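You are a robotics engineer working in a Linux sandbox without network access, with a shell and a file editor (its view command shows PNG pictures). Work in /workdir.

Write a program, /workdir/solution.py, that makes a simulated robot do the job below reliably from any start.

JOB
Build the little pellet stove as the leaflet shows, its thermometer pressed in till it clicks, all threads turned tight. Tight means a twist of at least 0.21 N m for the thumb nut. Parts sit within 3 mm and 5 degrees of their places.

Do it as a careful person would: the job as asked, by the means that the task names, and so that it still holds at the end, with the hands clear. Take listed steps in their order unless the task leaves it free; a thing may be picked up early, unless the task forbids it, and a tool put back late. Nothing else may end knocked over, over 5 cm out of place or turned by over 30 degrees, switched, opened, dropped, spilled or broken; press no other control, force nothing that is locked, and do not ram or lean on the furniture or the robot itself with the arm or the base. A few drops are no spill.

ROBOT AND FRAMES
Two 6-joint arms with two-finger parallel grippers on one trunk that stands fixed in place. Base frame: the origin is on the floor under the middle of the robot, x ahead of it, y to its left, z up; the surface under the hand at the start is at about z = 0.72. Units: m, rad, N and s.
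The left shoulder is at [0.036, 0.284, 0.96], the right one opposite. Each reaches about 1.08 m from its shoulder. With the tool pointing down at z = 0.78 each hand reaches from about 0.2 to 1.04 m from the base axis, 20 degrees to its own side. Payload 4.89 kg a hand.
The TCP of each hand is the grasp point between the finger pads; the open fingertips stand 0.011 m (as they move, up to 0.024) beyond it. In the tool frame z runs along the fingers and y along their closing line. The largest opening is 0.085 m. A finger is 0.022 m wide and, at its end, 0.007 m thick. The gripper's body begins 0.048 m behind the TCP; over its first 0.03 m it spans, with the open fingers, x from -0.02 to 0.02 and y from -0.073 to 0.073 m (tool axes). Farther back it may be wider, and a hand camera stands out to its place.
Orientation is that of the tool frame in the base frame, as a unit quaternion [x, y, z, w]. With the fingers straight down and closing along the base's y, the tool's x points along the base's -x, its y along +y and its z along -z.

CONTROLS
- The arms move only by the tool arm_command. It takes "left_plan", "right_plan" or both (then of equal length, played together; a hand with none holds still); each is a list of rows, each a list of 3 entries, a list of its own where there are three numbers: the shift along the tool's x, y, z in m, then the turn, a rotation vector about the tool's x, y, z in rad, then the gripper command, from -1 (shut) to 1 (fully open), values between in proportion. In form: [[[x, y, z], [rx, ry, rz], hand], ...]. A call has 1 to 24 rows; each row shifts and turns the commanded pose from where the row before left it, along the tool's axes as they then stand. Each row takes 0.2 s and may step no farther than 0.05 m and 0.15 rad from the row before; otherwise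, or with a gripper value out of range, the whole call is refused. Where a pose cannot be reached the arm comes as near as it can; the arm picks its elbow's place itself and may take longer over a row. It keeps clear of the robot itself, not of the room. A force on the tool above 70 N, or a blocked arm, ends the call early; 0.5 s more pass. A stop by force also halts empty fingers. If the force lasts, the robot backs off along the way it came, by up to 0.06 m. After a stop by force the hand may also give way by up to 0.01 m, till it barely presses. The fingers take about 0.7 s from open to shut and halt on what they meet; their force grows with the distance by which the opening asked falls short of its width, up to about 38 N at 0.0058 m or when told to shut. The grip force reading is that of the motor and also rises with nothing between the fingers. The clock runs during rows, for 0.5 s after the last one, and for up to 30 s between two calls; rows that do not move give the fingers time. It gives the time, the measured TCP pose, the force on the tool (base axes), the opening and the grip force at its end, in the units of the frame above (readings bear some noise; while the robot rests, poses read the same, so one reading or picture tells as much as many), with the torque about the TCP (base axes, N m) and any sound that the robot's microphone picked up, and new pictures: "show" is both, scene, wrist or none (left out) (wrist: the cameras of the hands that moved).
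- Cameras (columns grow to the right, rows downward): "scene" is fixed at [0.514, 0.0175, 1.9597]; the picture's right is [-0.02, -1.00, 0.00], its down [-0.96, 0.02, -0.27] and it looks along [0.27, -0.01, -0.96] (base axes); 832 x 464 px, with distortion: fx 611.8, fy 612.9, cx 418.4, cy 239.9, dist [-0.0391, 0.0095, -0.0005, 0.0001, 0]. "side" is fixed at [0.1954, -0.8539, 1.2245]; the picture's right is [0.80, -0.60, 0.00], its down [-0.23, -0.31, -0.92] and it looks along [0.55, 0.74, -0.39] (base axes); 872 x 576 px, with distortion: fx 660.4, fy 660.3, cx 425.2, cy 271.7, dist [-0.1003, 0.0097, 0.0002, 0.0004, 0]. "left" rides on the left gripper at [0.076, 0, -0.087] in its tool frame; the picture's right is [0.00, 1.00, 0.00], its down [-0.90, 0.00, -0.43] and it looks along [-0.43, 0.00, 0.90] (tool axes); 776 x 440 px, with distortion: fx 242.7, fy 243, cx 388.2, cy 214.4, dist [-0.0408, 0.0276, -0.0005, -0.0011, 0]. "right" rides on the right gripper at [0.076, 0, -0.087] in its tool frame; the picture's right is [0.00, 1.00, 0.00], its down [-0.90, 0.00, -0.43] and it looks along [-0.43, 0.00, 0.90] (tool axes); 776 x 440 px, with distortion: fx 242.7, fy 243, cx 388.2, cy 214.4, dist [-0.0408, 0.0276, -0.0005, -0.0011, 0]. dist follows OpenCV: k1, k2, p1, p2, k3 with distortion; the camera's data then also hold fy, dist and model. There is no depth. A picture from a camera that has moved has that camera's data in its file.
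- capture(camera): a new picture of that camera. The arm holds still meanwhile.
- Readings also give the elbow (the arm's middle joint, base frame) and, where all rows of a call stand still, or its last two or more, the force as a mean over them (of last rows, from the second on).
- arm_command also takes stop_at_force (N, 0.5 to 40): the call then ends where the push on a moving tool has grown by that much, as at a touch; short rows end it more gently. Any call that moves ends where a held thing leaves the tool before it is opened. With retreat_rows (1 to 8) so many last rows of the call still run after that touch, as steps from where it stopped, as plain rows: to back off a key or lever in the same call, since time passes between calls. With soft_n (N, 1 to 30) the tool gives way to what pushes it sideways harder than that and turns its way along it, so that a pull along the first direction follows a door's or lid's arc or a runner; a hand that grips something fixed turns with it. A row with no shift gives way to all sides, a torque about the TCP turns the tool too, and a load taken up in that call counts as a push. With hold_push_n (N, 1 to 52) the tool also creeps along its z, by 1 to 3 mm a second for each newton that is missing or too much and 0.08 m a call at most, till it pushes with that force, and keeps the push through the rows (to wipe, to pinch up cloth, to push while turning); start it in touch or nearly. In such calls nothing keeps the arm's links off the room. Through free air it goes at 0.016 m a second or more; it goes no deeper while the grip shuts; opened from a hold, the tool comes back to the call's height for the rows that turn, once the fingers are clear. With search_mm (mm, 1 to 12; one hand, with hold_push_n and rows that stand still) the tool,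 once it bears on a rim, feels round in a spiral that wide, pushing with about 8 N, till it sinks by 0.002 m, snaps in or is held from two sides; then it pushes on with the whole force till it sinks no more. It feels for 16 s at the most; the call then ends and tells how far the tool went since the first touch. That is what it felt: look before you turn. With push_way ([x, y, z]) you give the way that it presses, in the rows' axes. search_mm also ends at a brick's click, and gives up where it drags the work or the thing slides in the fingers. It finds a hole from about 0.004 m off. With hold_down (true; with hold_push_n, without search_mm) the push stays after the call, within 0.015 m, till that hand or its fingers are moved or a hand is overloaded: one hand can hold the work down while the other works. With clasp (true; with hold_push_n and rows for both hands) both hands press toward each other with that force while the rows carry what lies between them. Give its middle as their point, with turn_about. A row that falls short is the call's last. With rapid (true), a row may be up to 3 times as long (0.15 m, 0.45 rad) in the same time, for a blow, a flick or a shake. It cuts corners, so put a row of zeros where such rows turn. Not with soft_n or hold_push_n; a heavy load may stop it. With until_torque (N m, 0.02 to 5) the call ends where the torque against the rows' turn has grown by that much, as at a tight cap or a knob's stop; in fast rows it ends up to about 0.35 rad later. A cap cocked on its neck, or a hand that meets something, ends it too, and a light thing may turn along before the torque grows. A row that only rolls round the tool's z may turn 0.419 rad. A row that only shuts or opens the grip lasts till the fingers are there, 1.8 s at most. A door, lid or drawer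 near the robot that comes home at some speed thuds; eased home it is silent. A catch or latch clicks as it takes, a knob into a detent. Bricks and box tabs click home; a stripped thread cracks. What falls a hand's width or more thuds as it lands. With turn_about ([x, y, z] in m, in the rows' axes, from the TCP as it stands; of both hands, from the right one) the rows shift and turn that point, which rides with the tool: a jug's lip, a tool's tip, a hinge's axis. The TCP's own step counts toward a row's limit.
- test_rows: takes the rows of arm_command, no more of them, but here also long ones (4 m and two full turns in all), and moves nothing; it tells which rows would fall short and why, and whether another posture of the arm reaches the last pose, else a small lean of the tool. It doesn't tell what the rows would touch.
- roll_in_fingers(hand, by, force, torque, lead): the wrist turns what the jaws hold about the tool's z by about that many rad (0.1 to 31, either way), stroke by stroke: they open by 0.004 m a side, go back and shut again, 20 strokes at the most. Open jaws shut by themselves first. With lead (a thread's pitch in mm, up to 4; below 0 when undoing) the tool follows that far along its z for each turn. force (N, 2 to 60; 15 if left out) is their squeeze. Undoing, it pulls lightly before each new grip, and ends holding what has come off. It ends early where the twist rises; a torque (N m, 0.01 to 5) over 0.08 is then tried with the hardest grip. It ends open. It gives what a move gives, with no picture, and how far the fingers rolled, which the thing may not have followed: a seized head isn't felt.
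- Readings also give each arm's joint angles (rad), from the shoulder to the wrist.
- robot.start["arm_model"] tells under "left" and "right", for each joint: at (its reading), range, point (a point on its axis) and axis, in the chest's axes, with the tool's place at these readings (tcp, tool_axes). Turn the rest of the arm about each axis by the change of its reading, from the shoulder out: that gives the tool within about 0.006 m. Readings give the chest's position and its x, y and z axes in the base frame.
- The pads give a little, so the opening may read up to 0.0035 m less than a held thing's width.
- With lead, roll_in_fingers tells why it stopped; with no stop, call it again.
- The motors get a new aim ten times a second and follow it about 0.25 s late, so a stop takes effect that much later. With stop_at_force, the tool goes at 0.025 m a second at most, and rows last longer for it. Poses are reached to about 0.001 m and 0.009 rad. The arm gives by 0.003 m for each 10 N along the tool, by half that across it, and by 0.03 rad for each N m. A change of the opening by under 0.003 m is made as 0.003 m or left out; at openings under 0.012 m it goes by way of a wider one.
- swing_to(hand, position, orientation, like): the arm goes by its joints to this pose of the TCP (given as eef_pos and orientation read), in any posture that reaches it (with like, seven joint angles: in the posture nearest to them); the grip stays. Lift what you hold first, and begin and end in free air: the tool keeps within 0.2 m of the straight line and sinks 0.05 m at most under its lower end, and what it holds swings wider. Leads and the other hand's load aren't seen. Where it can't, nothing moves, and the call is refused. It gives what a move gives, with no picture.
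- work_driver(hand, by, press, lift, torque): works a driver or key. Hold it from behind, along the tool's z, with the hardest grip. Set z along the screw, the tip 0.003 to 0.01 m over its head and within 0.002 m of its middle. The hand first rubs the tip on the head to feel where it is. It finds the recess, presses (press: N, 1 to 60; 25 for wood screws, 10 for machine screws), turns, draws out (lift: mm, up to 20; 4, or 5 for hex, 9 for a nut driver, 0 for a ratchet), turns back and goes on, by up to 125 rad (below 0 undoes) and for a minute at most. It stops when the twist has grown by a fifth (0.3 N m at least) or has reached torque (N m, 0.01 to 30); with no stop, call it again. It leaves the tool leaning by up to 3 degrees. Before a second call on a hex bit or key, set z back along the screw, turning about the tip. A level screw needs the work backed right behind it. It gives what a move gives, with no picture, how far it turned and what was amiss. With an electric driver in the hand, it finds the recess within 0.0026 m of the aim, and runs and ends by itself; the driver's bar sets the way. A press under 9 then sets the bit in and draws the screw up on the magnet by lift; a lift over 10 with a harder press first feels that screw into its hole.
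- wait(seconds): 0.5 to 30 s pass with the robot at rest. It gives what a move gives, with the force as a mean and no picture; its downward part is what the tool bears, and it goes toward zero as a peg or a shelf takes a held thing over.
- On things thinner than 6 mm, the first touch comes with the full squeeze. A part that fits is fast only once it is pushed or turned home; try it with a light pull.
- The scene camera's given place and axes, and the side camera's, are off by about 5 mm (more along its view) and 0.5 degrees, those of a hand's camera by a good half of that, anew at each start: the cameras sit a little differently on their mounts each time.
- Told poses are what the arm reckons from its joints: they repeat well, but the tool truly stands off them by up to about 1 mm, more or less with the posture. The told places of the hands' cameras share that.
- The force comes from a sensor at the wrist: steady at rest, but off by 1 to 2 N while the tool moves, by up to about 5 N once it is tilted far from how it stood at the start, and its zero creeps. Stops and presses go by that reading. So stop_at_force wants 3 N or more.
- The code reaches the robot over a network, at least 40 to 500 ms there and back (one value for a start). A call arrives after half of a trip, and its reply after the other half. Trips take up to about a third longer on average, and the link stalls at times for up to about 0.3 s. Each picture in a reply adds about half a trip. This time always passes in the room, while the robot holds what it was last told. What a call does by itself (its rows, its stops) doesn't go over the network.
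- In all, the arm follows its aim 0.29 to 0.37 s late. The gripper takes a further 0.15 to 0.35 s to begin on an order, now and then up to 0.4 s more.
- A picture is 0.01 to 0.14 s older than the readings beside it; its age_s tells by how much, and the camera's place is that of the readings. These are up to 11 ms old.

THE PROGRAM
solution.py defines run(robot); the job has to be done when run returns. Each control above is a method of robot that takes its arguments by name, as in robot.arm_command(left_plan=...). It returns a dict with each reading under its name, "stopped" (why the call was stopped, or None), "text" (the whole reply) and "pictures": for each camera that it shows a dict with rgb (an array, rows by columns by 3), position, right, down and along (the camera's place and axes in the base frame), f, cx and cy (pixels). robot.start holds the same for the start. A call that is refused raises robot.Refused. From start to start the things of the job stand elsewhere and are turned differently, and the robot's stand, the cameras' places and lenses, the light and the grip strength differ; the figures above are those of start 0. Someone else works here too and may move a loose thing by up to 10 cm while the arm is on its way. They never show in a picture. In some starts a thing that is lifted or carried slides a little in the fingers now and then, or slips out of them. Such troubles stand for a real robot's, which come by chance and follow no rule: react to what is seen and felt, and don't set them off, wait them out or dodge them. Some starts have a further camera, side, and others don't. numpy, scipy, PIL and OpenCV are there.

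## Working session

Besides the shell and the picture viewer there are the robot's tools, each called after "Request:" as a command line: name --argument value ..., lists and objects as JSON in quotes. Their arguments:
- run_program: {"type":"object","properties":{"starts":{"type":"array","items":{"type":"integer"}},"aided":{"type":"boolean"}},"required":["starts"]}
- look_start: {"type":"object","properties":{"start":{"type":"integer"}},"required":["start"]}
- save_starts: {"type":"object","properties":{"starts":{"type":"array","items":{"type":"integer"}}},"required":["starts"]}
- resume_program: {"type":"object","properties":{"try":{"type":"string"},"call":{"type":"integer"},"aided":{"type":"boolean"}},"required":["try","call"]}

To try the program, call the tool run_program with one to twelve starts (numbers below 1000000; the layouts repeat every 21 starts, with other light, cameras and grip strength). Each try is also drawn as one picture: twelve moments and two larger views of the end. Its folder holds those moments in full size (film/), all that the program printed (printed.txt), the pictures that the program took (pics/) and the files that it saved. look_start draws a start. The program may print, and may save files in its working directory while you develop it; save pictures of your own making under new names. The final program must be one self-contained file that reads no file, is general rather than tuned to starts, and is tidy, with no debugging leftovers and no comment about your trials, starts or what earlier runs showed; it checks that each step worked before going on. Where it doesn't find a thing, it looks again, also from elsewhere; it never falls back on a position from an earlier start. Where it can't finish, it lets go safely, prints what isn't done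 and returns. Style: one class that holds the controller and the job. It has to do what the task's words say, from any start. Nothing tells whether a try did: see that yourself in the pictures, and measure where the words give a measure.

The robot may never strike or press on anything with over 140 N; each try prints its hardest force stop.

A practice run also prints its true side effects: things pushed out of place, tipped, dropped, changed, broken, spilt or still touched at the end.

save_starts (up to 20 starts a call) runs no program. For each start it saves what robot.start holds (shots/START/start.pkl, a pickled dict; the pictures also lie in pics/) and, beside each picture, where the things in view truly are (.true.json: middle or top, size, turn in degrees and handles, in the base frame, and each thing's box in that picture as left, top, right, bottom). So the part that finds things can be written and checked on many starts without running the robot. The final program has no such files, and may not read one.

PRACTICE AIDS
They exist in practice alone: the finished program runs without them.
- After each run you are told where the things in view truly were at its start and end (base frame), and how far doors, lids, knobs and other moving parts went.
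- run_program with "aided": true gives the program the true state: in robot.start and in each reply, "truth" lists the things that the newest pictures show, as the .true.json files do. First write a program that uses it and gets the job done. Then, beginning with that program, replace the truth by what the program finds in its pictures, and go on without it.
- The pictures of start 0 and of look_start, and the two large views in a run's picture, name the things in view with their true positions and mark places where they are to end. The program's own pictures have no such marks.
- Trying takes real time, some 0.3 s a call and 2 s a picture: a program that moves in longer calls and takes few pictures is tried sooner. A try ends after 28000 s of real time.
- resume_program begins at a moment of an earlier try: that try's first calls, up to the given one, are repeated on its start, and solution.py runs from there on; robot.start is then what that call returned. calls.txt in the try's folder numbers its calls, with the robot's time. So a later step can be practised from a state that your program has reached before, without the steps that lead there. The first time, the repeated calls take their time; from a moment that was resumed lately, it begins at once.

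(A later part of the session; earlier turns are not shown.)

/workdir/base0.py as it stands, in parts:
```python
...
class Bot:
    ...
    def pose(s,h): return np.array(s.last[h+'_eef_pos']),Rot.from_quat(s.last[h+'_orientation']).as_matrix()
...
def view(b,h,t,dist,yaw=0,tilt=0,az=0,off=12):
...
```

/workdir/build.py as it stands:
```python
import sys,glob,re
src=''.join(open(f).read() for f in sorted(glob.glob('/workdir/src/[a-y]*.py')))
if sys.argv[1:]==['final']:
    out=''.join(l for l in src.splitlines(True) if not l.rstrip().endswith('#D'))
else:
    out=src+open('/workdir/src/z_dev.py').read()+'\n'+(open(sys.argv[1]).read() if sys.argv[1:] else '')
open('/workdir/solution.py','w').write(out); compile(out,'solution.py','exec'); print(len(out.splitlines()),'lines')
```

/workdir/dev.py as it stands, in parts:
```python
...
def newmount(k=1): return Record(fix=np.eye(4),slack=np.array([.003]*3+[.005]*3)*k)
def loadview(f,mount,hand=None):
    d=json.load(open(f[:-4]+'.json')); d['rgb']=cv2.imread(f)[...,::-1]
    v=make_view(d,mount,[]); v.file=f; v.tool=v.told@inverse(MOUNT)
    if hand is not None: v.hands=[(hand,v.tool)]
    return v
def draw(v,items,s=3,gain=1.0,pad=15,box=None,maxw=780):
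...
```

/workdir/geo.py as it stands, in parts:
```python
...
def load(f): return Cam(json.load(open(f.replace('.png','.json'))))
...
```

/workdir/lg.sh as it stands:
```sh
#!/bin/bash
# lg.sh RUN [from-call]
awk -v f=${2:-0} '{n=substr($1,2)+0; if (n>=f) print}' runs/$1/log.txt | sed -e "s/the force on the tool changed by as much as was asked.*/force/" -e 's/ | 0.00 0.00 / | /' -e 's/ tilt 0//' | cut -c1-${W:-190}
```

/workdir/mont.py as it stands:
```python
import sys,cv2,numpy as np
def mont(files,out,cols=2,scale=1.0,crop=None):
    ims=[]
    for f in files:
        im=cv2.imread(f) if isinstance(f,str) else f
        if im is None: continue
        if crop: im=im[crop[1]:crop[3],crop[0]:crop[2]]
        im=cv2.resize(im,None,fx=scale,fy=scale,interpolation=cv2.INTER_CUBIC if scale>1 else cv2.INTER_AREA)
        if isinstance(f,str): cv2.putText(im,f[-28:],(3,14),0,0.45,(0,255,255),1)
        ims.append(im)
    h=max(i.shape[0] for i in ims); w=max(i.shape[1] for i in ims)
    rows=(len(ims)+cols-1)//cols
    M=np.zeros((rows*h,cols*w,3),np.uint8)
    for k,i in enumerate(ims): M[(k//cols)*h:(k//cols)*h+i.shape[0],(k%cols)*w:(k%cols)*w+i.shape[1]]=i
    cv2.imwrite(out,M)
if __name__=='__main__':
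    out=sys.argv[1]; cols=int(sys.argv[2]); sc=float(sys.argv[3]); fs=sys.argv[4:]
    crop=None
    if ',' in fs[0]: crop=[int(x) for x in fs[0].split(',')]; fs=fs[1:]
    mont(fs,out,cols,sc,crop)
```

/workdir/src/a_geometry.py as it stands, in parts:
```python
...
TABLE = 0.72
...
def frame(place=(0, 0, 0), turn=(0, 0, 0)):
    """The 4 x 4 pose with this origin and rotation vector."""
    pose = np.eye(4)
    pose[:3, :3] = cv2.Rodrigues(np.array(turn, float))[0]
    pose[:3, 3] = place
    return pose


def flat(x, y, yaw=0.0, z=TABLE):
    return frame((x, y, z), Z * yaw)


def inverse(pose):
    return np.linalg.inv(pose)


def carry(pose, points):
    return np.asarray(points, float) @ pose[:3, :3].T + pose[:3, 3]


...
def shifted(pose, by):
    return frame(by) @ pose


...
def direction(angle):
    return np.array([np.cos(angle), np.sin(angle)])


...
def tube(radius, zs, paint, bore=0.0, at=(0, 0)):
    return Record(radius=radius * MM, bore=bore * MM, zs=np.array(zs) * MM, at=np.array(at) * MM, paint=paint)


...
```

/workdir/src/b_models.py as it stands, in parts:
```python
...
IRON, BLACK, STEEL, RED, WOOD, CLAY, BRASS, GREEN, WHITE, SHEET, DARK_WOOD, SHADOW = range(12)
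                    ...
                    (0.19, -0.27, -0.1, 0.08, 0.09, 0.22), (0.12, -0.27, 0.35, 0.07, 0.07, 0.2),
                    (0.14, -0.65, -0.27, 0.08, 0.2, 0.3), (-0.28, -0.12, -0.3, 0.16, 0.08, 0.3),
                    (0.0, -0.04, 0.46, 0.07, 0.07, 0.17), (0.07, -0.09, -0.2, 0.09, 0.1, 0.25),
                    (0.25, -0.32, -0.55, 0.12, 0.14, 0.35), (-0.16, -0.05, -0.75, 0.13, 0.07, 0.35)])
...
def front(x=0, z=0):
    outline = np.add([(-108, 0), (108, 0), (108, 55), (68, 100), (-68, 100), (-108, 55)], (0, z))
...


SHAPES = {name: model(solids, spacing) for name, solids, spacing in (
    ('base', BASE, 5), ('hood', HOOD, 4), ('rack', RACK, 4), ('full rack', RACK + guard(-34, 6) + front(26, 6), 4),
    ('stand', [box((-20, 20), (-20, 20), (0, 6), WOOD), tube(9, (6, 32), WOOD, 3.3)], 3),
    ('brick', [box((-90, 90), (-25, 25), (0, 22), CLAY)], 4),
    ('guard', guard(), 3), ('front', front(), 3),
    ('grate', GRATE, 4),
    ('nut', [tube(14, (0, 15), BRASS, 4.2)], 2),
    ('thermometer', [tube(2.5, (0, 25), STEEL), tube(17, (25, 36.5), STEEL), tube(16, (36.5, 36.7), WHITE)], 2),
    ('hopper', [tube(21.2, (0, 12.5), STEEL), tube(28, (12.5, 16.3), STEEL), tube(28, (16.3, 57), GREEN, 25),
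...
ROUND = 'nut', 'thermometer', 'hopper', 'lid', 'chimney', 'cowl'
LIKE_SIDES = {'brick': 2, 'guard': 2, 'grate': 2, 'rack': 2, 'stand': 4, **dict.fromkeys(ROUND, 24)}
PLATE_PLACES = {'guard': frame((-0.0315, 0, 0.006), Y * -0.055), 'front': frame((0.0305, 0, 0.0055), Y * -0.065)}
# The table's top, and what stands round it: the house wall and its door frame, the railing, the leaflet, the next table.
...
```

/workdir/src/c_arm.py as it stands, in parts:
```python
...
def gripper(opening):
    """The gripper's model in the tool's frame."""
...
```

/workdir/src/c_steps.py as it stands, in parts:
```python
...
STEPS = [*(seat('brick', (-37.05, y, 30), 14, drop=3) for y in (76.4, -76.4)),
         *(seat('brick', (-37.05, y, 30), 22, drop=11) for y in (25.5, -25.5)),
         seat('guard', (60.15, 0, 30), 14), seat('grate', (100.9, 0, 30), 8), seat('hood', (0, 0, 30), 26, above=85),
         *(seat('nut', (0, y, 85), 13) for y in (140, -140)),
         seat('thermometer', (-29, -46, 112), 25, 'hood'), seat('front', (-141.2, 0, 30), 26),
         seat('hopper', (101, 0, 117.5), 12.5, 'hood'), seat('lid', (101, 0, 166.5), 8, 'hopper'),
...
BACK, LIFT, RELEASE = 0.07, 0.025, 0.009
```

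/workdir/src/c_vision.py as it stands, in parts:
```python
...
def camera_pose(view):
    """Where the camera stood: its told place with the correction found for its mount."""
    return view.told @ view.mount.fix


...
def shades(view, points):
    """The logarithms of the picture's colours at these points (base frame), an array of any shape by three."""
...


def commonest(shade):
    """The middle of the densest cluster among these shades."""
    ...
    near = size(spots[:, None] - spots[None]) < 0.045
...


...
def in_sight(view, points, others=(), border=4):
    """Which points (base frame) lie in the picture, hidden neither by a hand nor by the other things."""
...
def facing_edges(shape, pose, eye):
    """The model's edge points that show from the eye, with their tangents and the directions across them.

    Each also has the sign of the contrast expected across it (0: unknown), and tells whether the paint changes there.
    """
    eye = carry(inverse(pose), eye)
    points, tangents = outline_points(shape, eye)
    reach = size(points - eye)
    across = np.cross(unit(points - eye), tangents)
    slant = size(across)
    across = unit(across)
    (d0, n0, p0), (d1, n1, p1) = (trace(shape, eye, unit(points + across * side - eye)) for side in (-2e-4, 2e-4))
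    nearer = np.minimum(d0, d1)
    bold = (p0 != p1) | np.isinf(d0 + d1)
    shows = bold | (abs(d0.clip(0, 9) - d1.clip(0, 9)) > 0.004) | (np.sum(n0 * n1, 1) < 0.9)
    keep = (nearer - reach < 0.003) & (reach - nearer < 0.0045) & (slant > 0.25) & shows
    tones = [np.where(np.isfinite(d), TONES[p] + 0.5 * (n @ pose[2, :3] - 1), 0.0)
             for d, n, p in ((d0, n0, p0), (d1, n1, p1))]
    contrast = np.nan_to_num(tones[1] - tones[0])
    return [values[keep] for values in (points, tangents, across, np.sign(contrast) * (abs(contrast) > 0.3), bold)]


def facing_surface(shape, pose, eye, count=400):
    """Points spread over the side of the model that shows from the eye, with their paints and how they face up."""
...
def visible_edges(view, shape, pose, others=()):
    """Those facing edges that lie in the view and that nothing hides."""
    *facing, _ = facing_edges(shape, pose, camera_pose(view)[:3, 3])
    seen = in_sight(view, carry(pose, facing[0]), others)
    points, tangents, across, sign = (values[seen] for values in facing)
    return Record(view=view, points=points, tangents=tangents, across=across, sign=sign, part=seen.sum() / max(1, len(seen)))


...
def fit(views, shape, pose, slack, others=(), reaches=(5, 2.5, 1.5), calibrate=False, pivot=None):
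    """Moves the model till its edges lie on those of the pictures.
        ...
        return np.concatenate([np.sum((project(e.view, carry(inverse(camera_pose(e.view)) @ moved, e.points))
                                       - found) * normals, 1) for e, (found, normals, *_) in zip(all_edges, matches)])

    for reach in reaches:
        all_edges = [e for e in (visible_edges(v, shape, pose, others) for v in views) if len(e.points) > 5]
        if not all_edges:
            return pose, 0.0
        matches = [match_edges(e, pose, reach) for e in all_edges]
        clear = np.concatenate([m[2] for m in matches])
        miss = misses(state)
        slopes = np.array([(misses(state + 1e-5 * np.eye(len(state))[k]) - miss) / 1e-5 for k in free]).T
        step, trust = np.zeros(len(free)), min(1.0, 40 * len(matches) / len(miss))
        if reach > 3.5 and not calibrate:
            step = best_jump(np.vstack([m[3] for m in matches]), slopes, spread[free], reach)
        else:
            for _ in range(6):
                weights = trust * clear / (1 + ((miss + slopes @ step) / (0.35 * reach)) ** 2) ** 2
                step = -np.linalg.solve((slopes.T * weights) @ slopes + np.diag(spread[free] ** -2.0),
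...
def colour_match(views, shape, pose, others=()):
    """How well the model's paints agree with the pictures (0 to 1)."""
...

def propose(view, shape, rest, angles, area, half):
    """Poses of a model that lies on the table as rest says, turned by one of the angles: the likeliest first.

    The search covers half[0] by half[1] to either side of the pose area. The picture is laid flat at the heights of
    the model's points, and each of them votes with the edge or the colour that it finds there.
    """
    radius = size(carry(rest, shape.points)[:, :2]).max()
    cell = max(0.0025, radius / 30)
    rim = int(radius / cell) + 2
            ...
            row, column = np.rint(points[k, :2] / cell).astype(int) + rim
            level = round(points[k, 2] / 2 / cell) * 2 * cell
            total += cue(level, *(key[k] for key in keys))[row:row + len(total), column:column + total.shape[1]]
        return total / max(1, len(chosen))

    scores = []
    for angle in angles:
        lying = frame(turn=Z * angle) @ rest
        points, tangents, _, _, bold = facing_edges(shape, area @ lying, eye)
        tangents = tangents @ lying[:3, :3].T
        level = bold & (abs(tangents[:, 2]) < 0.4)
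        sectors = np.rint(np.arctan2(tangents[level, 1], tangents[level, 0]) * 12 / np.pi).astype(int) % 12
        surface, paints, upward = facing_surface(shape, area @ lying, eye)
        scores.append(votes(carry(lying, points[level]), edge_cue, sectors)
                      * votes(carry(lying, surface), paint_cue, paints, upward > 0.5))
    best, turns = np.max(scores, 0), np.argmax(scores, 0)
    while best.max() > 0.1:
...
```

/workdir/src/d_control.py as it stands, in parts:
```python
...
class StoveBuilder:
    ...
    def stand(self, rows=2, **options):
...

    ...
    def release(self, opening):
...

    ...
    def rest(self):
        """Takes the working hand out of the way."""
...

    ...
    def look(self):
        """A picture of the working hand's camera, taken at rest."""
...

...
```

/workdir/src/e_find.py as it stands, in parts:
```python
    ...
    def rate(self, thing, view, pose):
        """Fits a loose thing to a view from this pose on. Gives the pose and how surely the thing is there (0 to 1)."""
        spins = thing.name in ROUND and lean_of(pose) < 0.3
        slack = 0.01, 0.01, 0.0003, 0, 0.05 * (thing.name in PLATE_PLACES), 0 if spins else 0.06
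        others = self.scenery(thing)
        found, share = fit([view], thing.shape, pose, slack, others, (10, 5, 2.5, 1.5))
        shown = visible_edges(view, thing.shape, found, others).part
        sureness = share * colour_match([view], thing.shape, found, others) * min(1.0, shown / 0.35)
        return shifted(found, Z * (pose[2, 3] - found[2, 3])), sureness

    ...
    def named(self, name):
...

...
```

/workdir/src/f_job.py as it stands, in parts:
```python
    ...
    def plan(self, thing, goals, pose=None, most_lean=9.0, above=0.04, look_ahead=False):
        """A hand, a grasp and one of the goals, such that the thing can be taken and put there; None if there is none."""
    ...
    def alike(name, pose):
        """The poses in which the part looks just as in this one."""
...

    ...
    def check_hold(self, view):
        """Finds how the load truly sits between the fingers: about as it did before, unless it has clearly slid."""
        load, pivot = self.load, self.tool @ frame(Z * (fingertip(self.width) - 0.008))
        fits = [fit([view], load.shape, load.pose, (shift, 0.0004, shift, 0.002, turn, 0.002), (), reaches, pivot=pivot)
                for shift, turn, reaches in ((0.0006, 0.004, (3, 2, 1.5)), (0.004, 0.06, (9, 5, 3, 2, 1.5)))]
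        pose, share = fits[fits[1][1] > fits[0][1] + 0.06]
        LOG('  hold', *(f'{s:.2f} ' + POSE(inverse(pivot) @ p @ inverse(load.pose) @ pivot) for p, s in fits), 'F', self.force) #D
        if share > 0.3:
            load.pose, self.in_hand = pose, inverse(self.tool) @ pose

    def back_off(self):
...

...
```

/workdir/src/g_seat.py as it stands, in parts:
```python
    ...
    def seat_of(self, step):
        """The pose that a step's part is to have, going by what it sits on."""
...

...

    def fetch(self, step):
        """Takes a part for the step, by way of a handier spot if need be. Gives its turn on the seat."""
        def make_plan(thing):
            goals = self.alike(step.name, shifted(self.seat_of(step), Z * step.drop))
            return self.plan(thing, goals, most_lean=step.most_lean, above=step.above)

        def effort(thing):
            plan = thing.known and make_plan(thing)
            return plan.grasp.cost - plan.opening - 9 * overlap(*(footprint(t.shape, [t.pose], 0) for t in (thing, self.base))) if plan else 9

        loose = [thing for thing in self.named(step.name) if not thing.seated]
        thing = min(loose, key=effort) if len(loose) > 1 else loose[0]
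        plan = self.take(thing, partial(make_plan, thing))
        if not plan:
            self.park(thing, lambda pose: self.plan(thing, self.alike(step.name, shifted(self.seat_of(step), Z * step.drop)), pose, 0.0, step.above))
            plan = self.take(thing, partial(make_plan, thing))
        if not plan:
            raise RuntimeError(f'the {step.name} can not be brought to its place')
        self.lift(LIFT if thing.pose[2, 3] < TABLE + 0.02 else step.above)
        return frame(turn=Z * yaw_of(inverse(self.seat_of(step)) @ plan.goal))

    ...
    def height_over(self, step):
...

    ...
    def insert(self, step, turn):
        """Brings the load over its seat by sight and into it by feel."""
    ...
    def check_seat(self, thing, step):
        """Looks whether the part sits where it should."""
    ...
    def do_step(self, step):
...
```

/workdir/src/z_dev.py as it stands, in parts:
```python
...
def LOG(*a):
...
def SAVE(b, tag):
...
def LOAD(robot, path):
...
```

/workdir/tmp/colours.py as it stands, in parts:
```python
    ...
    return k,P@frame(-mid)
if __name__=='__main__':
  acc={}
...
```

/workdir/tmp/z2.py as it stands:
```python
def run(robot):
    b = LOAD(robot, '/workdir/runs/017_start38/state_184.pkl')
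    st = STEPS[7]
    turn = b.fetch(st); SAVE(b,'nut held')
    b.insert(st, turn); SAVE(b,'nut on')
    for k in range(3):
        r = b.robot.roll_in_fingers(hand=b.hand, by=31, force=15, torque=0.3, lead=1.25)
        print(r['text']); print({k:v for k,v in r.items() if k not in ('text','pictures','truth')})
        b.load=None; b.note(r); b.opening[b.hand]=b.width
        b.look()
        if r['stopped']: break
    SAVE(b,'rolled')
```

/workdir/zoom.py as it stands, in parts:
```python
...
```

Request:
resume_program --try "017_start38" --call 184 --aided true

```text
start 38: the program ran to its end; ended at 683 s after 20 calls; force stops 0; side effects: none; picture: runs/018_start38/film.png
truly, at the start (base frame, m): fire brick middle [0.696, -0.161, 0.731], turned -94.0 degrees; fire brick middle [0.452, -0.279, 0.731], turned 26.0 degrees; fire brick middle [0.681, -0.274, 0.731], turned -94.0 degrees; fire brick middle [0.678, -0.372, 0.731], turned -90.0 degrees; flame guard middle [0.834, -0.202, 0.752], turned -96.0 degrees; stove front middle [0.886, -0.208, 0.775], turned -96.0 degrees; fire grate middle [0.636, -0.46, 0.738], turned 161.0 degrees; stove hood middle [0.934, 0.449, 0.786], turned 73.0 degrees; chimney pipe middle [0.433, 0.326, 0.77], turned -80.0 degrees; rain cowl middle [0.633, 0.619, 0.742], turned -41.0 degrees; pellet hopper middle [0.405, 0.225, 0.748], turned -67.0 degrees; hopper lid middle [0.542, 0.394, 0.734], turned -158.0 degrees; thumb nut middle [0.557, 0.211, 0.727], turned 2.0 degrees; thumb nut middle [0.725, 0.574, 0.727], turned -80.0 degrees; stove thermometer middle [0.529, 0.512, 0.738], turned 134.0 degrees; thermometer block middle [0.607, 0.25, 0.736], turned -90.0 degrees
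truly, at the end (base frame, m): fire brick middle [0.698, 0.105, 0.761], turned -90.0 degrees; fire brick middle [0.698, 0.003, 0.761], turned 90.0 degrees; fire brick middle [0.698, 0.055, 0.761], turned -90.0 degrees; fire brick middle [0.698, 0.157, 0.761], turned -90.0 degrees; flame guard middle [0.794, 0.08, 0.776], turned 90.0 degrees; stove front middle [0.886, -0.208, 0.775], turned -96.0 degrees; fire grate middle [0.837, 0.081, 0.768], turned -90.0 degrees; stove hood middle [0.739, 0.081, 0.816], turned -90.0 degrees; chimney pipe middle [0.433, 0.326, 0.77], turned -80.0 degrees; rain cowl middle [0.633, 0.619, 0.742], turned -41.0 degrees; pellet hopper middle [0.405, 0.225, 0.748], turned -67.0 degrees; hopper lid middle [0.542, 0.394, 0.734], turned -158.0 degrees; thumb nut middle [0.735, 0.22, 0.812], turned -7.0 degrees; thumb nut middle [0.725, 0.574, 0.727], turned -80.0 degrees; stove thermometer middle [0.529, 0.512, 0.738], turned 134.0 degrees; stove base middle [0.733, 0.08, 0.769], turned -90.0 degrees
576, -2.679], 'left_elbow': [0.324, 0.387, 1.292], 'right_eef_pos': [0.3371, -0.3329, 1.082], 'right_orientation': [0.077, 0.997, -0.001, -0.002], 'right_contact_force': [-0.3, -0.3, -0.2], 'right_mean force': [-0.22, -0.5, -0.23], 'right_moment': [0.04, -0.02, 0.02], 'right_gripper_width': 0.012, 'right_grasp_force': 0.0, 'right_joint angles': [-0.173, -0.579, 0.0, 2.128, 1.545, 1.573, -0.019], 'right_elbow': [-0.1679, -0.3732, 1.3161], 'chest position': [0.0001, -0.0, 0.9599], 'chest axes': [[1.0, 0.0, 0.0], [0.0, 1.0, 0.0], [0.0, 0.0, 1.0]], 'fingers rolled': 15.708, 'strokes': 6}
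time: 681.4
left_eef_pos: [0.7351, 0.2201, 0.834]
left_orientation: [0.183, 0.983, 0.003, -0.007]
left_contact_force: [-0.2, -0.9, 0.5]
left_mean force: [0.14, -0.83, 0.61]
left_moment: [0.15, -0.05, -0.01]
left_gripper_width: 0.0412
left_grasp_force: 0.1
left_joint angles: [0.099, 0.677, 0.0, 1.47, 2.133, 1.578, -0.269]
left_elbow: [0.325, 0.387, 1.2911]
right_eef_pos: [0.3371, -0.3329, 1.082]
right_orientation: [0.077, 0.997, -0.001, -0.002]
right_contact_force: [0.0, -0.4, -0.5]
right_mean force: [-0.09, -0.52, -0.28]
right_moment: [0.07, 0.01, 0.0]
right_gripper_width: 0.012
right_grasp_force: 0.1
right_joint angles: [-0.173, -0.579, 0.0, 2.128, 1.545, 1.573, -0.019]
right_elbow: [-0.1679, -0.3732, 1.3161]
chest position: [0.0001, -0.0, 0.9599]
chest axes: [[1.0, 0.0, 0.0], [0.0, 1.0, 0.0], [0.0, 0.0, 1.0]]
fingers rolled: 3.473
strokes: 4
stopped: the twist at the wrist rose to the torque asked for
{'stopped': 'the twist at the wrist rose to the torque asked for', 'time': 681.4, 'left_eef_pos': [0.7351, 0.2201, 0.834], 'left_orientation': [0.183, 0.983, 0.003, -0.007], 'left_contact_force': [-0.2, -0.9, 0.5], 'left_mean force': [0.14, -0.83, 0.61], 'left_moment': [0.15, -0.05, -0.01], 'left_gripper_width': 0.0412, 'left_grasp_force': 0.1, 'left_joint angles': [0.099, 0.677, 0.0, 1.47, 2.133, 1.578, -0.269], 'left_elbow': [0.325, 0.387, 1.2911], 'right_eef_pos': [0.3371, -0.3329, 1.082], 'right_orientation': [0.077, 0.997, -0.001, -0.002], 'right_contact_force': [0.0, -0.4, -0.5], 'right_mean force': [-0.09, -0.52, -0.28], 'right_moment': [0.07, 0.01, 0.0], 'right_gripper_width': 0.012, 'right_grasp_force': 0.1, 'right_joint angles': [-0.173, -0.579, 0.0, 2.128, 1.545, 1.573, -0.019], 'right_elbow': [-0.1679, -0.3732, 1.3161], 'chest position': [0.0001, -0.0, 0.9599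], 'chest axes': [[1.0, 0.0, 0.0], [0.0, 1.0, 0.0], [0.0, 0.0, 1.0]], 'fingers rolled': 3.473, 'strokes': 4}
```

```bash
cd /workdir && W=260 ./lg.sh 018_start38; grep -E "^(left_eef_pos|fingers|strokes|stopped|time|sound)" runs/018_start38/printed.txt; ls runs/018_start38/pics/*.png | tail -12
```

```text
[184] take nut left lean 0 open 0.058
[186]   find nut 0.54 of [0.54] (557.2 210.6 720.0 | -0.54) err [ 0.2 -0.4  0.5] yaw 2.0
[189]   last look 0.38 (0.3 0.1 0.0 | 0.00) tool (-0.1 -0.2 -0.4 | 0.11 -0.02 0.33)
[190]   width 0.0272
[191] == checkpoint nut held t 496.7 real 417
[193]   hold 0.73 (0.2 0.0 0.3 | -0.00 0.01 0.00) 0.75 (-0.5 0.0 1.3 | -0.00 -0.24 -0.00) F [ 0.3 -1.3 -0.3]
[195]   hold 0.72 (-0.1 -0.0 -0.0 | -0.00 0.00 -0.00) 0.72 (-1.2 -0.0 1.2 | -0.00 -0.47 -0.00) F [ 0.6 -0.9 -0.2]
[196]     miss (-0.4 -0.1 -0.6 | 0.01 0.01 -0.05)
[197]    * arm_command {'stop_at_force': 4} stopped in row 9 (left hand): force
[197]   lowered 7.3 F [ 0.6 -1.2  0.8] M [0.16, 0.14, 0.0] [-0.038 -0.104  7.276]
[198]   hold 0.67 (0.2 0.1 0.2 | -0.00 0.00 0.00) 0.70 (-0.5 0.1 1.2 | -0.00 -0.58 0.00) F [ 0.9 -1.2  0.4]
[198]   before release [-0.228 -0.022  7.049] 0.0
[198] == checkpoint nut on t 509.4 real 436
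[199]    * roll_in_fingers {'hand': 'left', 'by': 31, 'force': 15, 'torque': 0.3, 'lead': 1.25} None ['fingers rolled: 18.5', 'strokes: 7']
[201]    * roll_in_fingers {'hand': 'left', 'by': 31, 'force': 15, 'torque': 0.3, 'lead': 1.25} None ['fingers rolled: 15.708', 'strokes: 6']
[203]    * roll_in_fingers {'hand': 'left', 'by': 31, 'force': 15, 'torque': 0.3, 'lead': 1.25} the twist at the wrist rose to the torque asked for ['fingers rolled: 3.473', 'strokes: 4', 'stopped: the twist at the wrist rose to the torque asked for']
[204] == checkpoint rolled t 682.6 real 656
time: 576.5
left_eef_pos: [0.7353, 0.2195, 0.8364]
fingers rolled: 18.5
strokes: 7
time: 643.5
left_eef_pos: [0.7342, 0.2199, 0.8341]
fingers rolled: 15.708
strokes: 6
time: 681.4
left_eef_pos: [0.7351, 0.2201, 0.834]
fingers rolled: 3.473
strokes: 4
stopped: the twist at the wrist rose to the torque asked for
runs/018_start38/pics/220_left.png
runs/018_start38/pics/222_left.png
runs/018_start38/pics/225_left.png
runs/018_start38/pics/230_left.png
runs/018_start38/pics/232_left.png
runs/018_start38/pics/235_left.png
runs/018_start38/pics/238_left.png
runs/018_start38/pics/241_left.png
runs/018_start38/pics/244_left.png
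```

```bash
cd /workdir && ./lg.sh 017_start7 | sed -n 17,30p; ls runs/017_start7/pics/*.png | sed -n 5,12p | tr '\n' ' '; P=runs/018_start38/pics; Q=runs/017_start7/pics; python3 mont.py tmp/m.png 3 2.0 260,120,520,320 $P/220_left.png $P/222_left.png $P/230_left.png $P/244_left.png $(ls $Q/*left.png | sed -n 3,4p)
```

```text
[9]   find lid 0.71 of [0.71 0.39 0.34] (576.8 202.1 720.0 | 0.01) err [-3.2  1.1 -0.5] yaw 178.0
[9]   find thermometer 0.83 of [0.83 0.53 0.4 ] (633.7 86.9 720.0 | 0.01) err [-2.3  1.9  0.3] yaw 163.0
[9]   find cowl 0.67 of [0.67 0.22 0.28] (635.1 418.3 720.0 | 0.01) err [-0.9 -0.7  0.5] yaw 60.0
[9]   find chimney 0.71 of [0.71 0.34 0.71] (738.0 252.1 720.0 | 0.01) err [-5.   1.1  0. ] yaw 67.0
[9] == checkpoint survey t 26.2 real 70
[9] work place 0.48 (744.6 -41.3 720.0 | -0.19) ['brick', 'hopper', 'nut', 'thermometer']
[9] take brick right lean 0 open 0.08
[11]   find brick 0.94 of [0.94] (764.4 -221.6 720.0 | -0.13) err [-2.6  1.4  0. ] yaw -90.0
[14]   last look 0.93 (0.4 -0.5 0.0 | -0.01) tool (-0.6 -0.3 -0.5 | -0.34 0.23 -0.01)
[15]   width 0.05
[15] park brick (561.4 -294.5 720.0 | -89.92)
[18]   hold 0.9 (-0.2 -0.7 0.4 | 0.02 -0.04 0.16) F [-0.5 -0.6 -3.8]
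[20]    * arm_command {'stop_at_force': 4} stopped in row 9 (right hand): force
[23]   find brick 0.83 of [0.83] (561.6 -295.0 720.0 | -0.00 -0.00 -90.30) err [-0.4  2.   0. ] yaw 180.0
runs/017_start7/pics/004_scene.png runs/017_start7/pics/010_right.png runs/017_start7/pics/013_scene.png runs/017_start7/pics/016_right.png runs/017_start7/pics/020_right.png runs/017_start7/pics/025_right.png runs/017_start7/pics/032_right.png runs/017_start7/pics/035_right.png 
```

View /workdir/tmp/m.png

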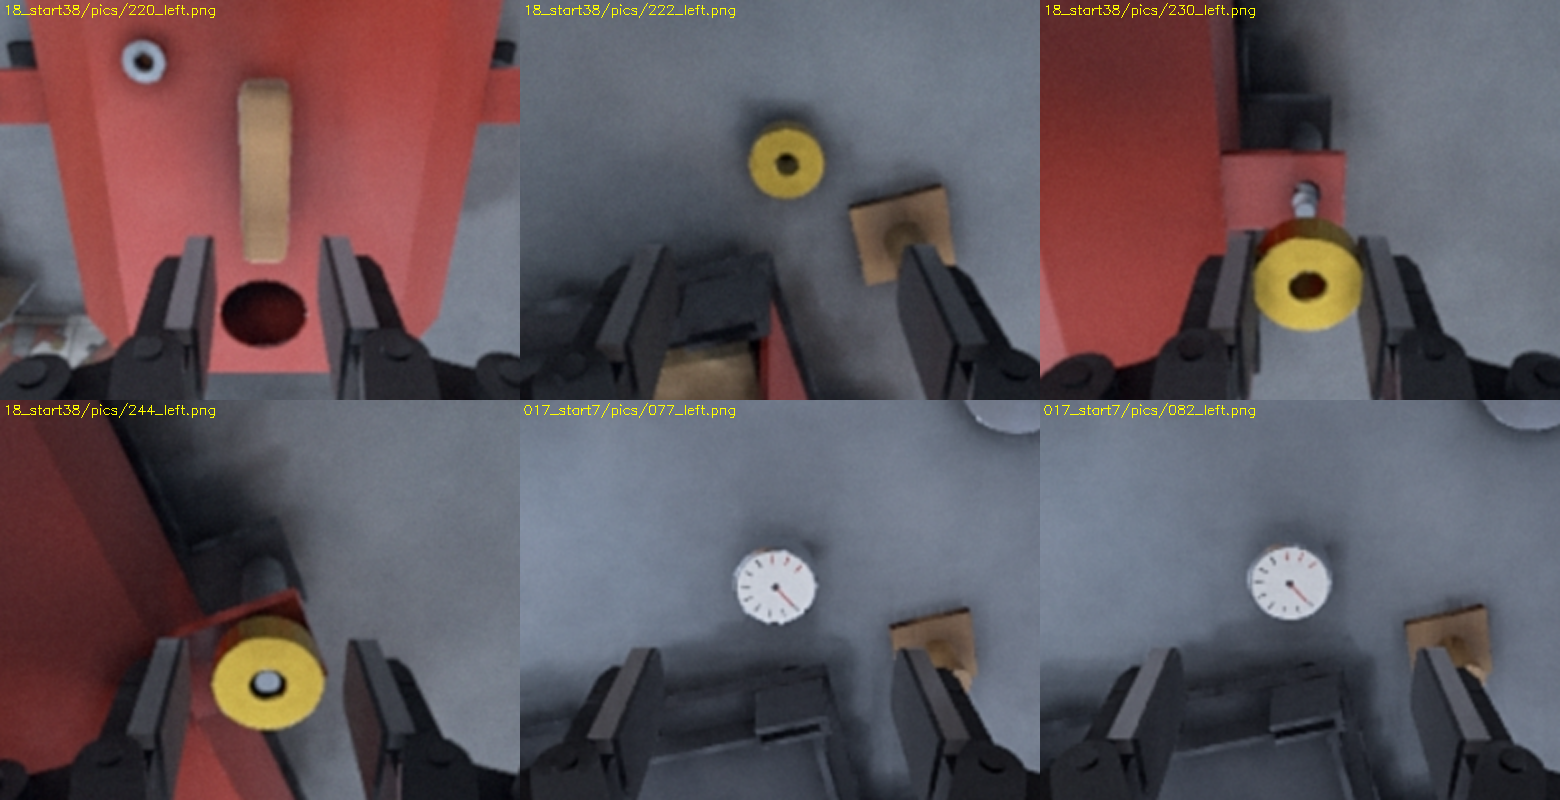

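```bash
cd /workdir && ./lg.sh 017_start7 | grep -n -E "thermometer|nut" | head -14; cat > tmp/g2.py <<'E'
from dev import *
def grey(v):
    eye=camera_pose(v)
    rays = np.c_[np.random.default_rng(0).uniform(-1, 1, (1200, 2)) * v.centre / v.focal, np.ones(1200)] @ eye[:3, :3].T
    g = eye[:3, 3] + rays * (TABLE - eye[2, 3]) / rays[:, 2:]
    v.grey=commonest(shades(v,g[in_sight(v,g)]))
def rep(v,name,p,sh=None):
    sh=sh or SHAPES[name]; grey(v)
    q,s=fit([v],sh,p,(.01,.01,.0003,0,0,0),(),(10,5,2.5,1.5))
    pts,paints,up=facing_surface(sh,q,camera_pose(v)[:3,3]); P=carry(q,pts); ok=in_sight(v,P); S=shades(v,P)-v.grey
    out=''
    for k in set(paints):
        for u in (0,1):
            m=ok&(paints==k)&((up>.5)==u)
            if m.sum()>3:
                c=np.median(S[m],0); out+=f' | paint {k} up {u} n {m.sum()} {c[0]-c[1]:.2f} {c[2]-c[1]:.2f} {c.mean():.2f}'
    print(name,round(s,2),round(colour_match([v],sh,q),2),q[:3,3],out)
    return draw(v,[(sh,q)],s=7)
if __name__=='__main__':
    ims=[]
    m=pickle.load(open('runs/017_start38/state_184.pkl','rb'))[1]['mounts']['left']
    for n in (222,225): ims.append(rep(loadview(f'runs/018_start38/pics/{n}_left.png',m,gripper(.058)),'nut',flat(.557,.211)))
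    for n in ('077','082'): ims.append(rep(loadview(f'runs/017_start7/pics/{n}_left.png',newmount(),gripper(.064)),'thermometer',flat(.636,.085)))
    mont(ims,'tmp/m.png',4)
E
./py tmp/g2.py
```

```text
14:[9]   find nut 0.61 of [0.61 0.46 0.32] (605.1 292.1 720.0 | 0.01) err [-1.9  0.1  0.5] yaw -119.0
15:[9]   find nut 0.46 of [0.46 0.32 0.16] (606.1 -152.1 720.0 | 0.01) err [-2.9  1.9  0.5] yaw -3.0
18:[9]   find thermometer 0.83 of [0.83 0.53 0.4 ] (633.7 86.9 720.0 | 0.01) err [-2.3  1.9  0.3] yaw 163.0
22:[9] work place 0.48 (744.6 -41.3 720.0 | -0.19) ['brick', 'hopper', 'nut', 'thermometer']
39:[37] take nut right lean 0 open 0.058
40:[39]   find nut 0.53 of [0.53] (606.2 -153.2 720.0 | 0.01) err [-2.8  0.8  0.5] yaw -3.0
43:[43] park nut (531.4 -144.5 720.0 | 0.01)
46:[51]   find nut 0.54 of [0.54] (529.7 -144.0 720.0 | 0.01) err [-2.3  1.   0.5] yaw -1.0
47:[51] take thermometer left lean 0 open 0.064
48:[54]   find thermometer 0.31 of [0.31] (635.4 85.4 720.0 | 0.01) err [-0.6  0.4  0.3] yaw 163.0
49:[54]   find thermometer 0.33 of [0.33] (635.7 85.3 720.0 | 0.01) err [-0.3  0.3  0.3] yaw 163.0
50:[54]   find thermometer 0.33 of [0.33] (635.7 85.3 720.0 | 0.01) err [-0.3  0.3  0.3] yaw 163.0
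51:[54] search thermometer
52:[56]   find thermometer 0.81 of [0.81 0.52 0.4 ] (633.7 86.9 720.0 | 0.01) err [-2.3  1.9  0.3] yaw 163.0
nut 0.77 0.69 [0.5572 0.2107 0.72  ]  | paint 6 up 0 n 88 0.11 -0.36 -0.54 | paint 6 up 1 n 267 0.22 -0.82 -0.05
nut 0.72 0.55 [0.5574 0.2108 0.72  ]  | paint 6 up 0 n 125 0.18 -0.60 -0.56 | paint 6 up 1 n 248 0.24 -0.83 0.12
thermometer 0.4 0.82 [0.6352 0.0853 0.72  ]  | paint 8 up 1 n 258 0.06 -0.07 0.49 | paint 2 up 0 n 41 -0.01 0.00 -0.26 | paint 2 up 1 n 20 0.01 -0.00 -0.13
thermometer 0.37 0.81 [0.6348 0.0864 0.72  ]  | paint 8 up 1 n 257 0.06 -0.07 0.51 | paint 2 up 0 n 40 -0.00 0.01 -0.26 | paint 2 up 1 n 19 0.00 0.00 -0.19
```

View /workdir/tmp/m.png

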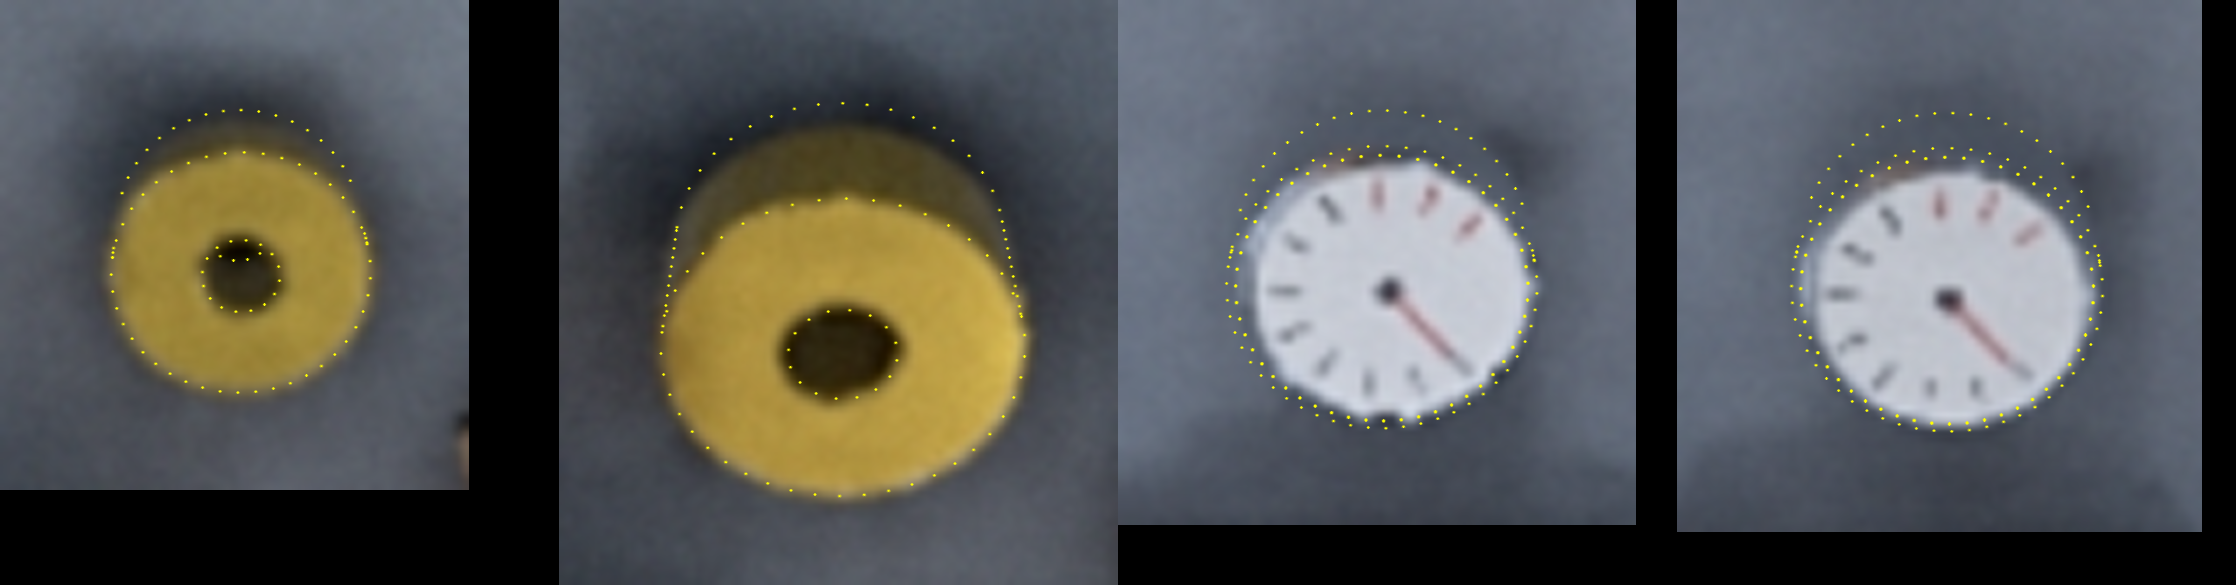

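```bash
cd /workdir && python3 - <<'E'
def sub(p,a,b,n=1):
    s=open(p).read(); assert a in s,(p,a); open(p,'w').write(s.replace(a,b) if n==0 else s.replace(a,b,n))
p='src/b_models.py'
sub(p,"[tube(14, (0, 15), BRASS, 4.2)]","[tube(8, (0, 3.8), BRASS, 4.5), tube(14, (3.8, 15), BRASS, 4.5)]")
sub(p,"tube(17, (25, 36.5), STEEL), tube(16, (36.5, 36.7), WHITE)], 2)","tube(17, (25, 36.5), STEEL), tube(15.1, (36.5, 36.7), WHITE),\n                     tube(1.6, (36.7, 36.9), BLACK)], 2)")
sub(p,"(0.14, -0.65, -0.27, 0.08, 0.2, 0.3)","(0.18, -0.7, -0.15, 0.09, 0.2, 0.3)")
sub(p,"(0.0, -0.04, 0.46, 0.07, 0.07, 0.17)","(0.02, -0.05, 0.47, 0.07, 0.07, 0.17)")
sub(p,"**dict.fromkeys(ROUND, 24)}","**dict.fromkeys(ROUND, 24)}\nNEEDLE = np.radians(135)")
p='src/c_vision.py'
sub(p,"""    Each also has the sign of the contrast expected across it (0: unknown), and tells whether the paint changes there.
""","""    Each also has the sign of the contrast expected across it (0: unknown), a weight that is low for bare steel, which
    mirrors what is round it, and tells whether the paint changes there.
""")
sub(p,"""    return [values[keep] for values in (points, tangents, across, np.sign(contrast) * (abs(contrast) > 0.3), bold)]""",
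"""    weight = np.where(((p0 == STEEL) | np.isinf(d0)) & ((p1 == STEEL) | np.isinf(d1)), 0.3, 1.0)
    return [values[keep] for values in (points, tangents, across, np.sign(contrast) * (abs(contrast) > 0.3), weight, bold)]""")
sub(p,"""    points, tangents, across, sign = (values[seen] for values in facing)
    return Record(view=view, points=points, tangents=tangents, across=across, sign=sign, part=seen.sum() / max(1, len(seen)))""",
"""    points, tangents, across, sign, weight = (values[seen] for values in facing)
    return Record(view=view, points=points, tangents=tangents, across=across, sign=sign, weight=weight,
                  part=seen.sum() / max(1, len(seen)))""")
sub(p,"""        clear = np.concatenate([m[2] for m in matches])
""","""        weight = np.concatenate([e.weight for e in all_edges])
        clear = np.concatenate([m[2] for m in matches]) * weight / weight.mean()
""")
sub(p,"points, tangents, _, _, bold = facing_edges","points, tangents, *_, bold = facing_edges")
sub(p,"def propose(",'''def read_needle(view, pose):
    """The thermometer's pose, turned about its stem so that it has the needle where the picture shows it."""
    angles = np.radians(np.arange(360))
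    spokes = np.insert(direction(angles).T[:, None] * np.linspace(0.004, 0.01, 7)[:, None], 2, 0.0367, 2)
    shade = shades(view, carry(pose, spokes))
    redness = (0.5 * shade[..., 0] - shade[..., 1]).mean(1)
    redness = sum(np.roll(redness, k) * (7 - abs(k)) for k in range(-6, 7)) / 49
    if redness.max() - np.median(redness) < 0.04:
        return pose
    return pose @ frame(turn=Z * (angles[redness.argmax()] - NEEDLE))


def propose(''')
p='src/e_find.py'
sub(p,"""        return shifted(found, Z * (pose[2, 3] - found[2, 3])), sureness""","""        if thing.name == 'thermometer' and view.mount is not self.mounts['scene']:
            found = read_needle(view, found)
        return shifted(found, Z * (pose[2, 3] - found[2, 3])), sureness""")
p='src/f_job.py'
sub(p,"""            load.pose, self.in_hand = pose, inverse(self.tool) @ pose
""","""            load.pose = read_needle(view, pose) if load.name == 'thermometer' else pose
            self.in_hand = inverse(self.tool) @ load.pose
""")
p='src/g_seat.py'
sub(p,"""    def fetch(self, step):""","""    def goals_of(self, step):
        \"\"\"The poses in which the step's part may be let go. The thermometer's dial is to face the front.\"\"\"
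        seat = shifted(self.seat_of(step), Z * step.drop)
        return [seat] if step.name == 'thermometer' else self.alike(step.name, seat)

    def fetch(self, step):""")
sub(p,"""            goals = self.alike(step.name, shifted(self.seat_of(step), Z * step.drop))
            return self.plan(thing, goals, most_lean""","""            return self.plan(thing, self.goals_of(step), most_lean""")
sub(p,"self.plan(thing, self.alike(step.name, shifted(self.seat_of(step), Z * step.drop)), pose, 0.0, step.above)","self.plan(thing, self.goals_of(step), pose, 0.0, step.above)")
E
./py tmp/g2.py; cat > tmp/z2.py <<'E'
def run(robot):
    b = LOAD(robot, '/workdir/runs/018_start38/state_204.pkl')
    b.named('nut')[0].seated=True
    b.named('nut')[0].pose=b.seat_of(STEPS[7])
    b.back_off()
    st = STEPS[9]
    turn = b.fetch(st); SAVE(b,'held')
    b.insert(st, turn); SAVE(b,'on')
    for f in (10,20,35,50):
        b.stand(5,hold_push_n=f)
        LOG(f, b.height_over(st)*1e3, b.force, [l for l in b.reply['text'].splitlines() if not l.startswith(('left','right','chest'))], [k for k in b.reply if not k.startswith(('left','right','chest'))])
    b.check_hold(b.look())
    thing=b.load
    b.release(b.held_width+RELEASE); b.back_off(); b.check_seat(thing,st)
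    SAVE(b,'pressed')
    for k, st in list(enumerate(STEPS))[10:]:
        b.do_step(st); SAVE(b, f'step {k} {st.name}')
    b.rest()
E
python3 build.py tmp/z2.py
```

```text
nut 0.84 0.85 [0.5572 0.2106 0.72  ]  | paint 6 up 0 n 77 0.16 -0.40 -0.53 | paint 6 up 1 n 264 0.22 -0.82 -0.05
nut 0.9 0.74 [0.5575 0.2108 0.72  ]  | paint 6 up 0 n 120 0.18 -0.64 -0.55 | paint 6 up 1 n 238 0.24 -0.83 0.12
thermometer 0.84 0.88 [0.6357 0.0861 0.72  ]  | paint 8 up 1 n 232 0.05 -0.07 0.50 | paint 1 up 1 n 5 0.12 -0.05 0.18 | paint 2 up 0 n 40 -0.00 0.00 -0.27 | paint 2 up 1 n 42 0.03 -0.02 0.02
thermometer 0.84 0.88 [0.6359 0.0866 0.72  ]  | paint 8 up 1 n 231 0.05 -0.07 0.52 | paint 1 up 1 n 6 0.17 -0.06 0.22 | paint 2 up 0 n 41 0.00 0.01 -0.26 | paint 2 up 1 n 37 0.07 -0.02 -0.01
1511 lines
```

Request:
resume_program --try "018_start38" --call 204 --aided true

```text
start 38: the program crashed; ended at 1368 s after 264 calls; force stops 0; side effects: none; picture: runs/019_start38/film.png
truly, at the start (base frame, m): fire brick middle [0.696, -0.161, 0.731], turned -94.0 degrees; fire brick middle [0.452, -0.279, 0.731], turned 26.0 degrees; fire brick middle [0.681, -0.274, 0.731], turned -94.0 degrees; fire brick middle [0.678, -0.372, 0.731], turned -90.0 degrees; flame guard middle [0.834, -0.202, 0.752], turned -96.0 degrees; stove front middle [0.886, -0.208, 0.775], turned -96.0 degrees; fire grate middle [0.636, -0.46, 0.738], turned 161.0 degrees; stove hood middle [0.934, 0.449, 0.786], turned 73.0 degrees; chimney pipe middle [0.433, 0.326, 0.77], turned -80.0 degrees; rain cowl middle [0.633, 0.619, 0.742], turned -41.0 degrees; pellet hopper middle [0.405, 0.225, 0.748], turned -67.0 degrees; hopper lid middle [0.542, 0.394, 0.734], turned -158.0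 degrees; thumb nut middle [0.557, 0.211, 0.727], turned 2.0 degrees; thumb nut middle [0.725, 0.574, 0.727], turned -80.0 degrees; stove thermometer middle [0.529, 0.512, 0.738], turned 134.0 degrees; thermometer block middle [0.607, 0.25, 0.736], turned -90.0 degrees
truly, at the end (base frame, m): fire brick middle [0.698, 0.105, 0.761], turned -90.0 degrees; fire brick middle [0.698, 0.003, 0.761], turned 90.0 degrees; fire brick middle [0.698, 0.055, 0.761], turned -90.0 degrees; fire brick middle [0.698, 0.157, 0.761], turned -90.0 degrees; stove front middle [0.584, 0.081, 0.8], turned -90.0 degrees; stove hood middle [0.739, 0.081, 0.816], turned -90.0 degrees; chimney pipe middle [0.49, 0.184, 0.77], turned -94.0 degrees; rain cowl middle [0.633, 0.619, 0.742], turned -41.0 degrees; pellet hopper middle [0.835, 0.081, 0.867], turned -66.0 degrees; hopper lid middle [0.835, 0.081, 0.902], turned 174.0 degrees; thumb nut middle [0.735, 0.22, 0.812], turned -7.0 degrees; thumb nut middle [0.725, 0.574, 0.727], turned -80.0 degrees; stove thermometer middle [0.708, 0.034, 0.861], turned -82.0 degrees; thermometer block middle [0.607, 0.25, 0.736], turned -90.0 degrees; stove base middle [0.733, 0.08, 0.769], turned -90.0 degrees
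the chimney slipped out of the fingers; trying again
the chimney does not go into its place; trying again
the chimney does not go into its place; trying again
the chimney does not go into its place; trying again
the chimney does not go into its place; trying again
Traceback (most recent call last):
  File "solution.py", line 1510, in run
    b.do_step(st); SAVE(b, f'step {k} {st.name}')
    ~~~~~~~~~^^^^
  File "solution.py", line 1457, in do_step
    raise RuntimeError(f'the {step.name} could not be fitted')
RuntimeError: the chimney could not be fitted
```

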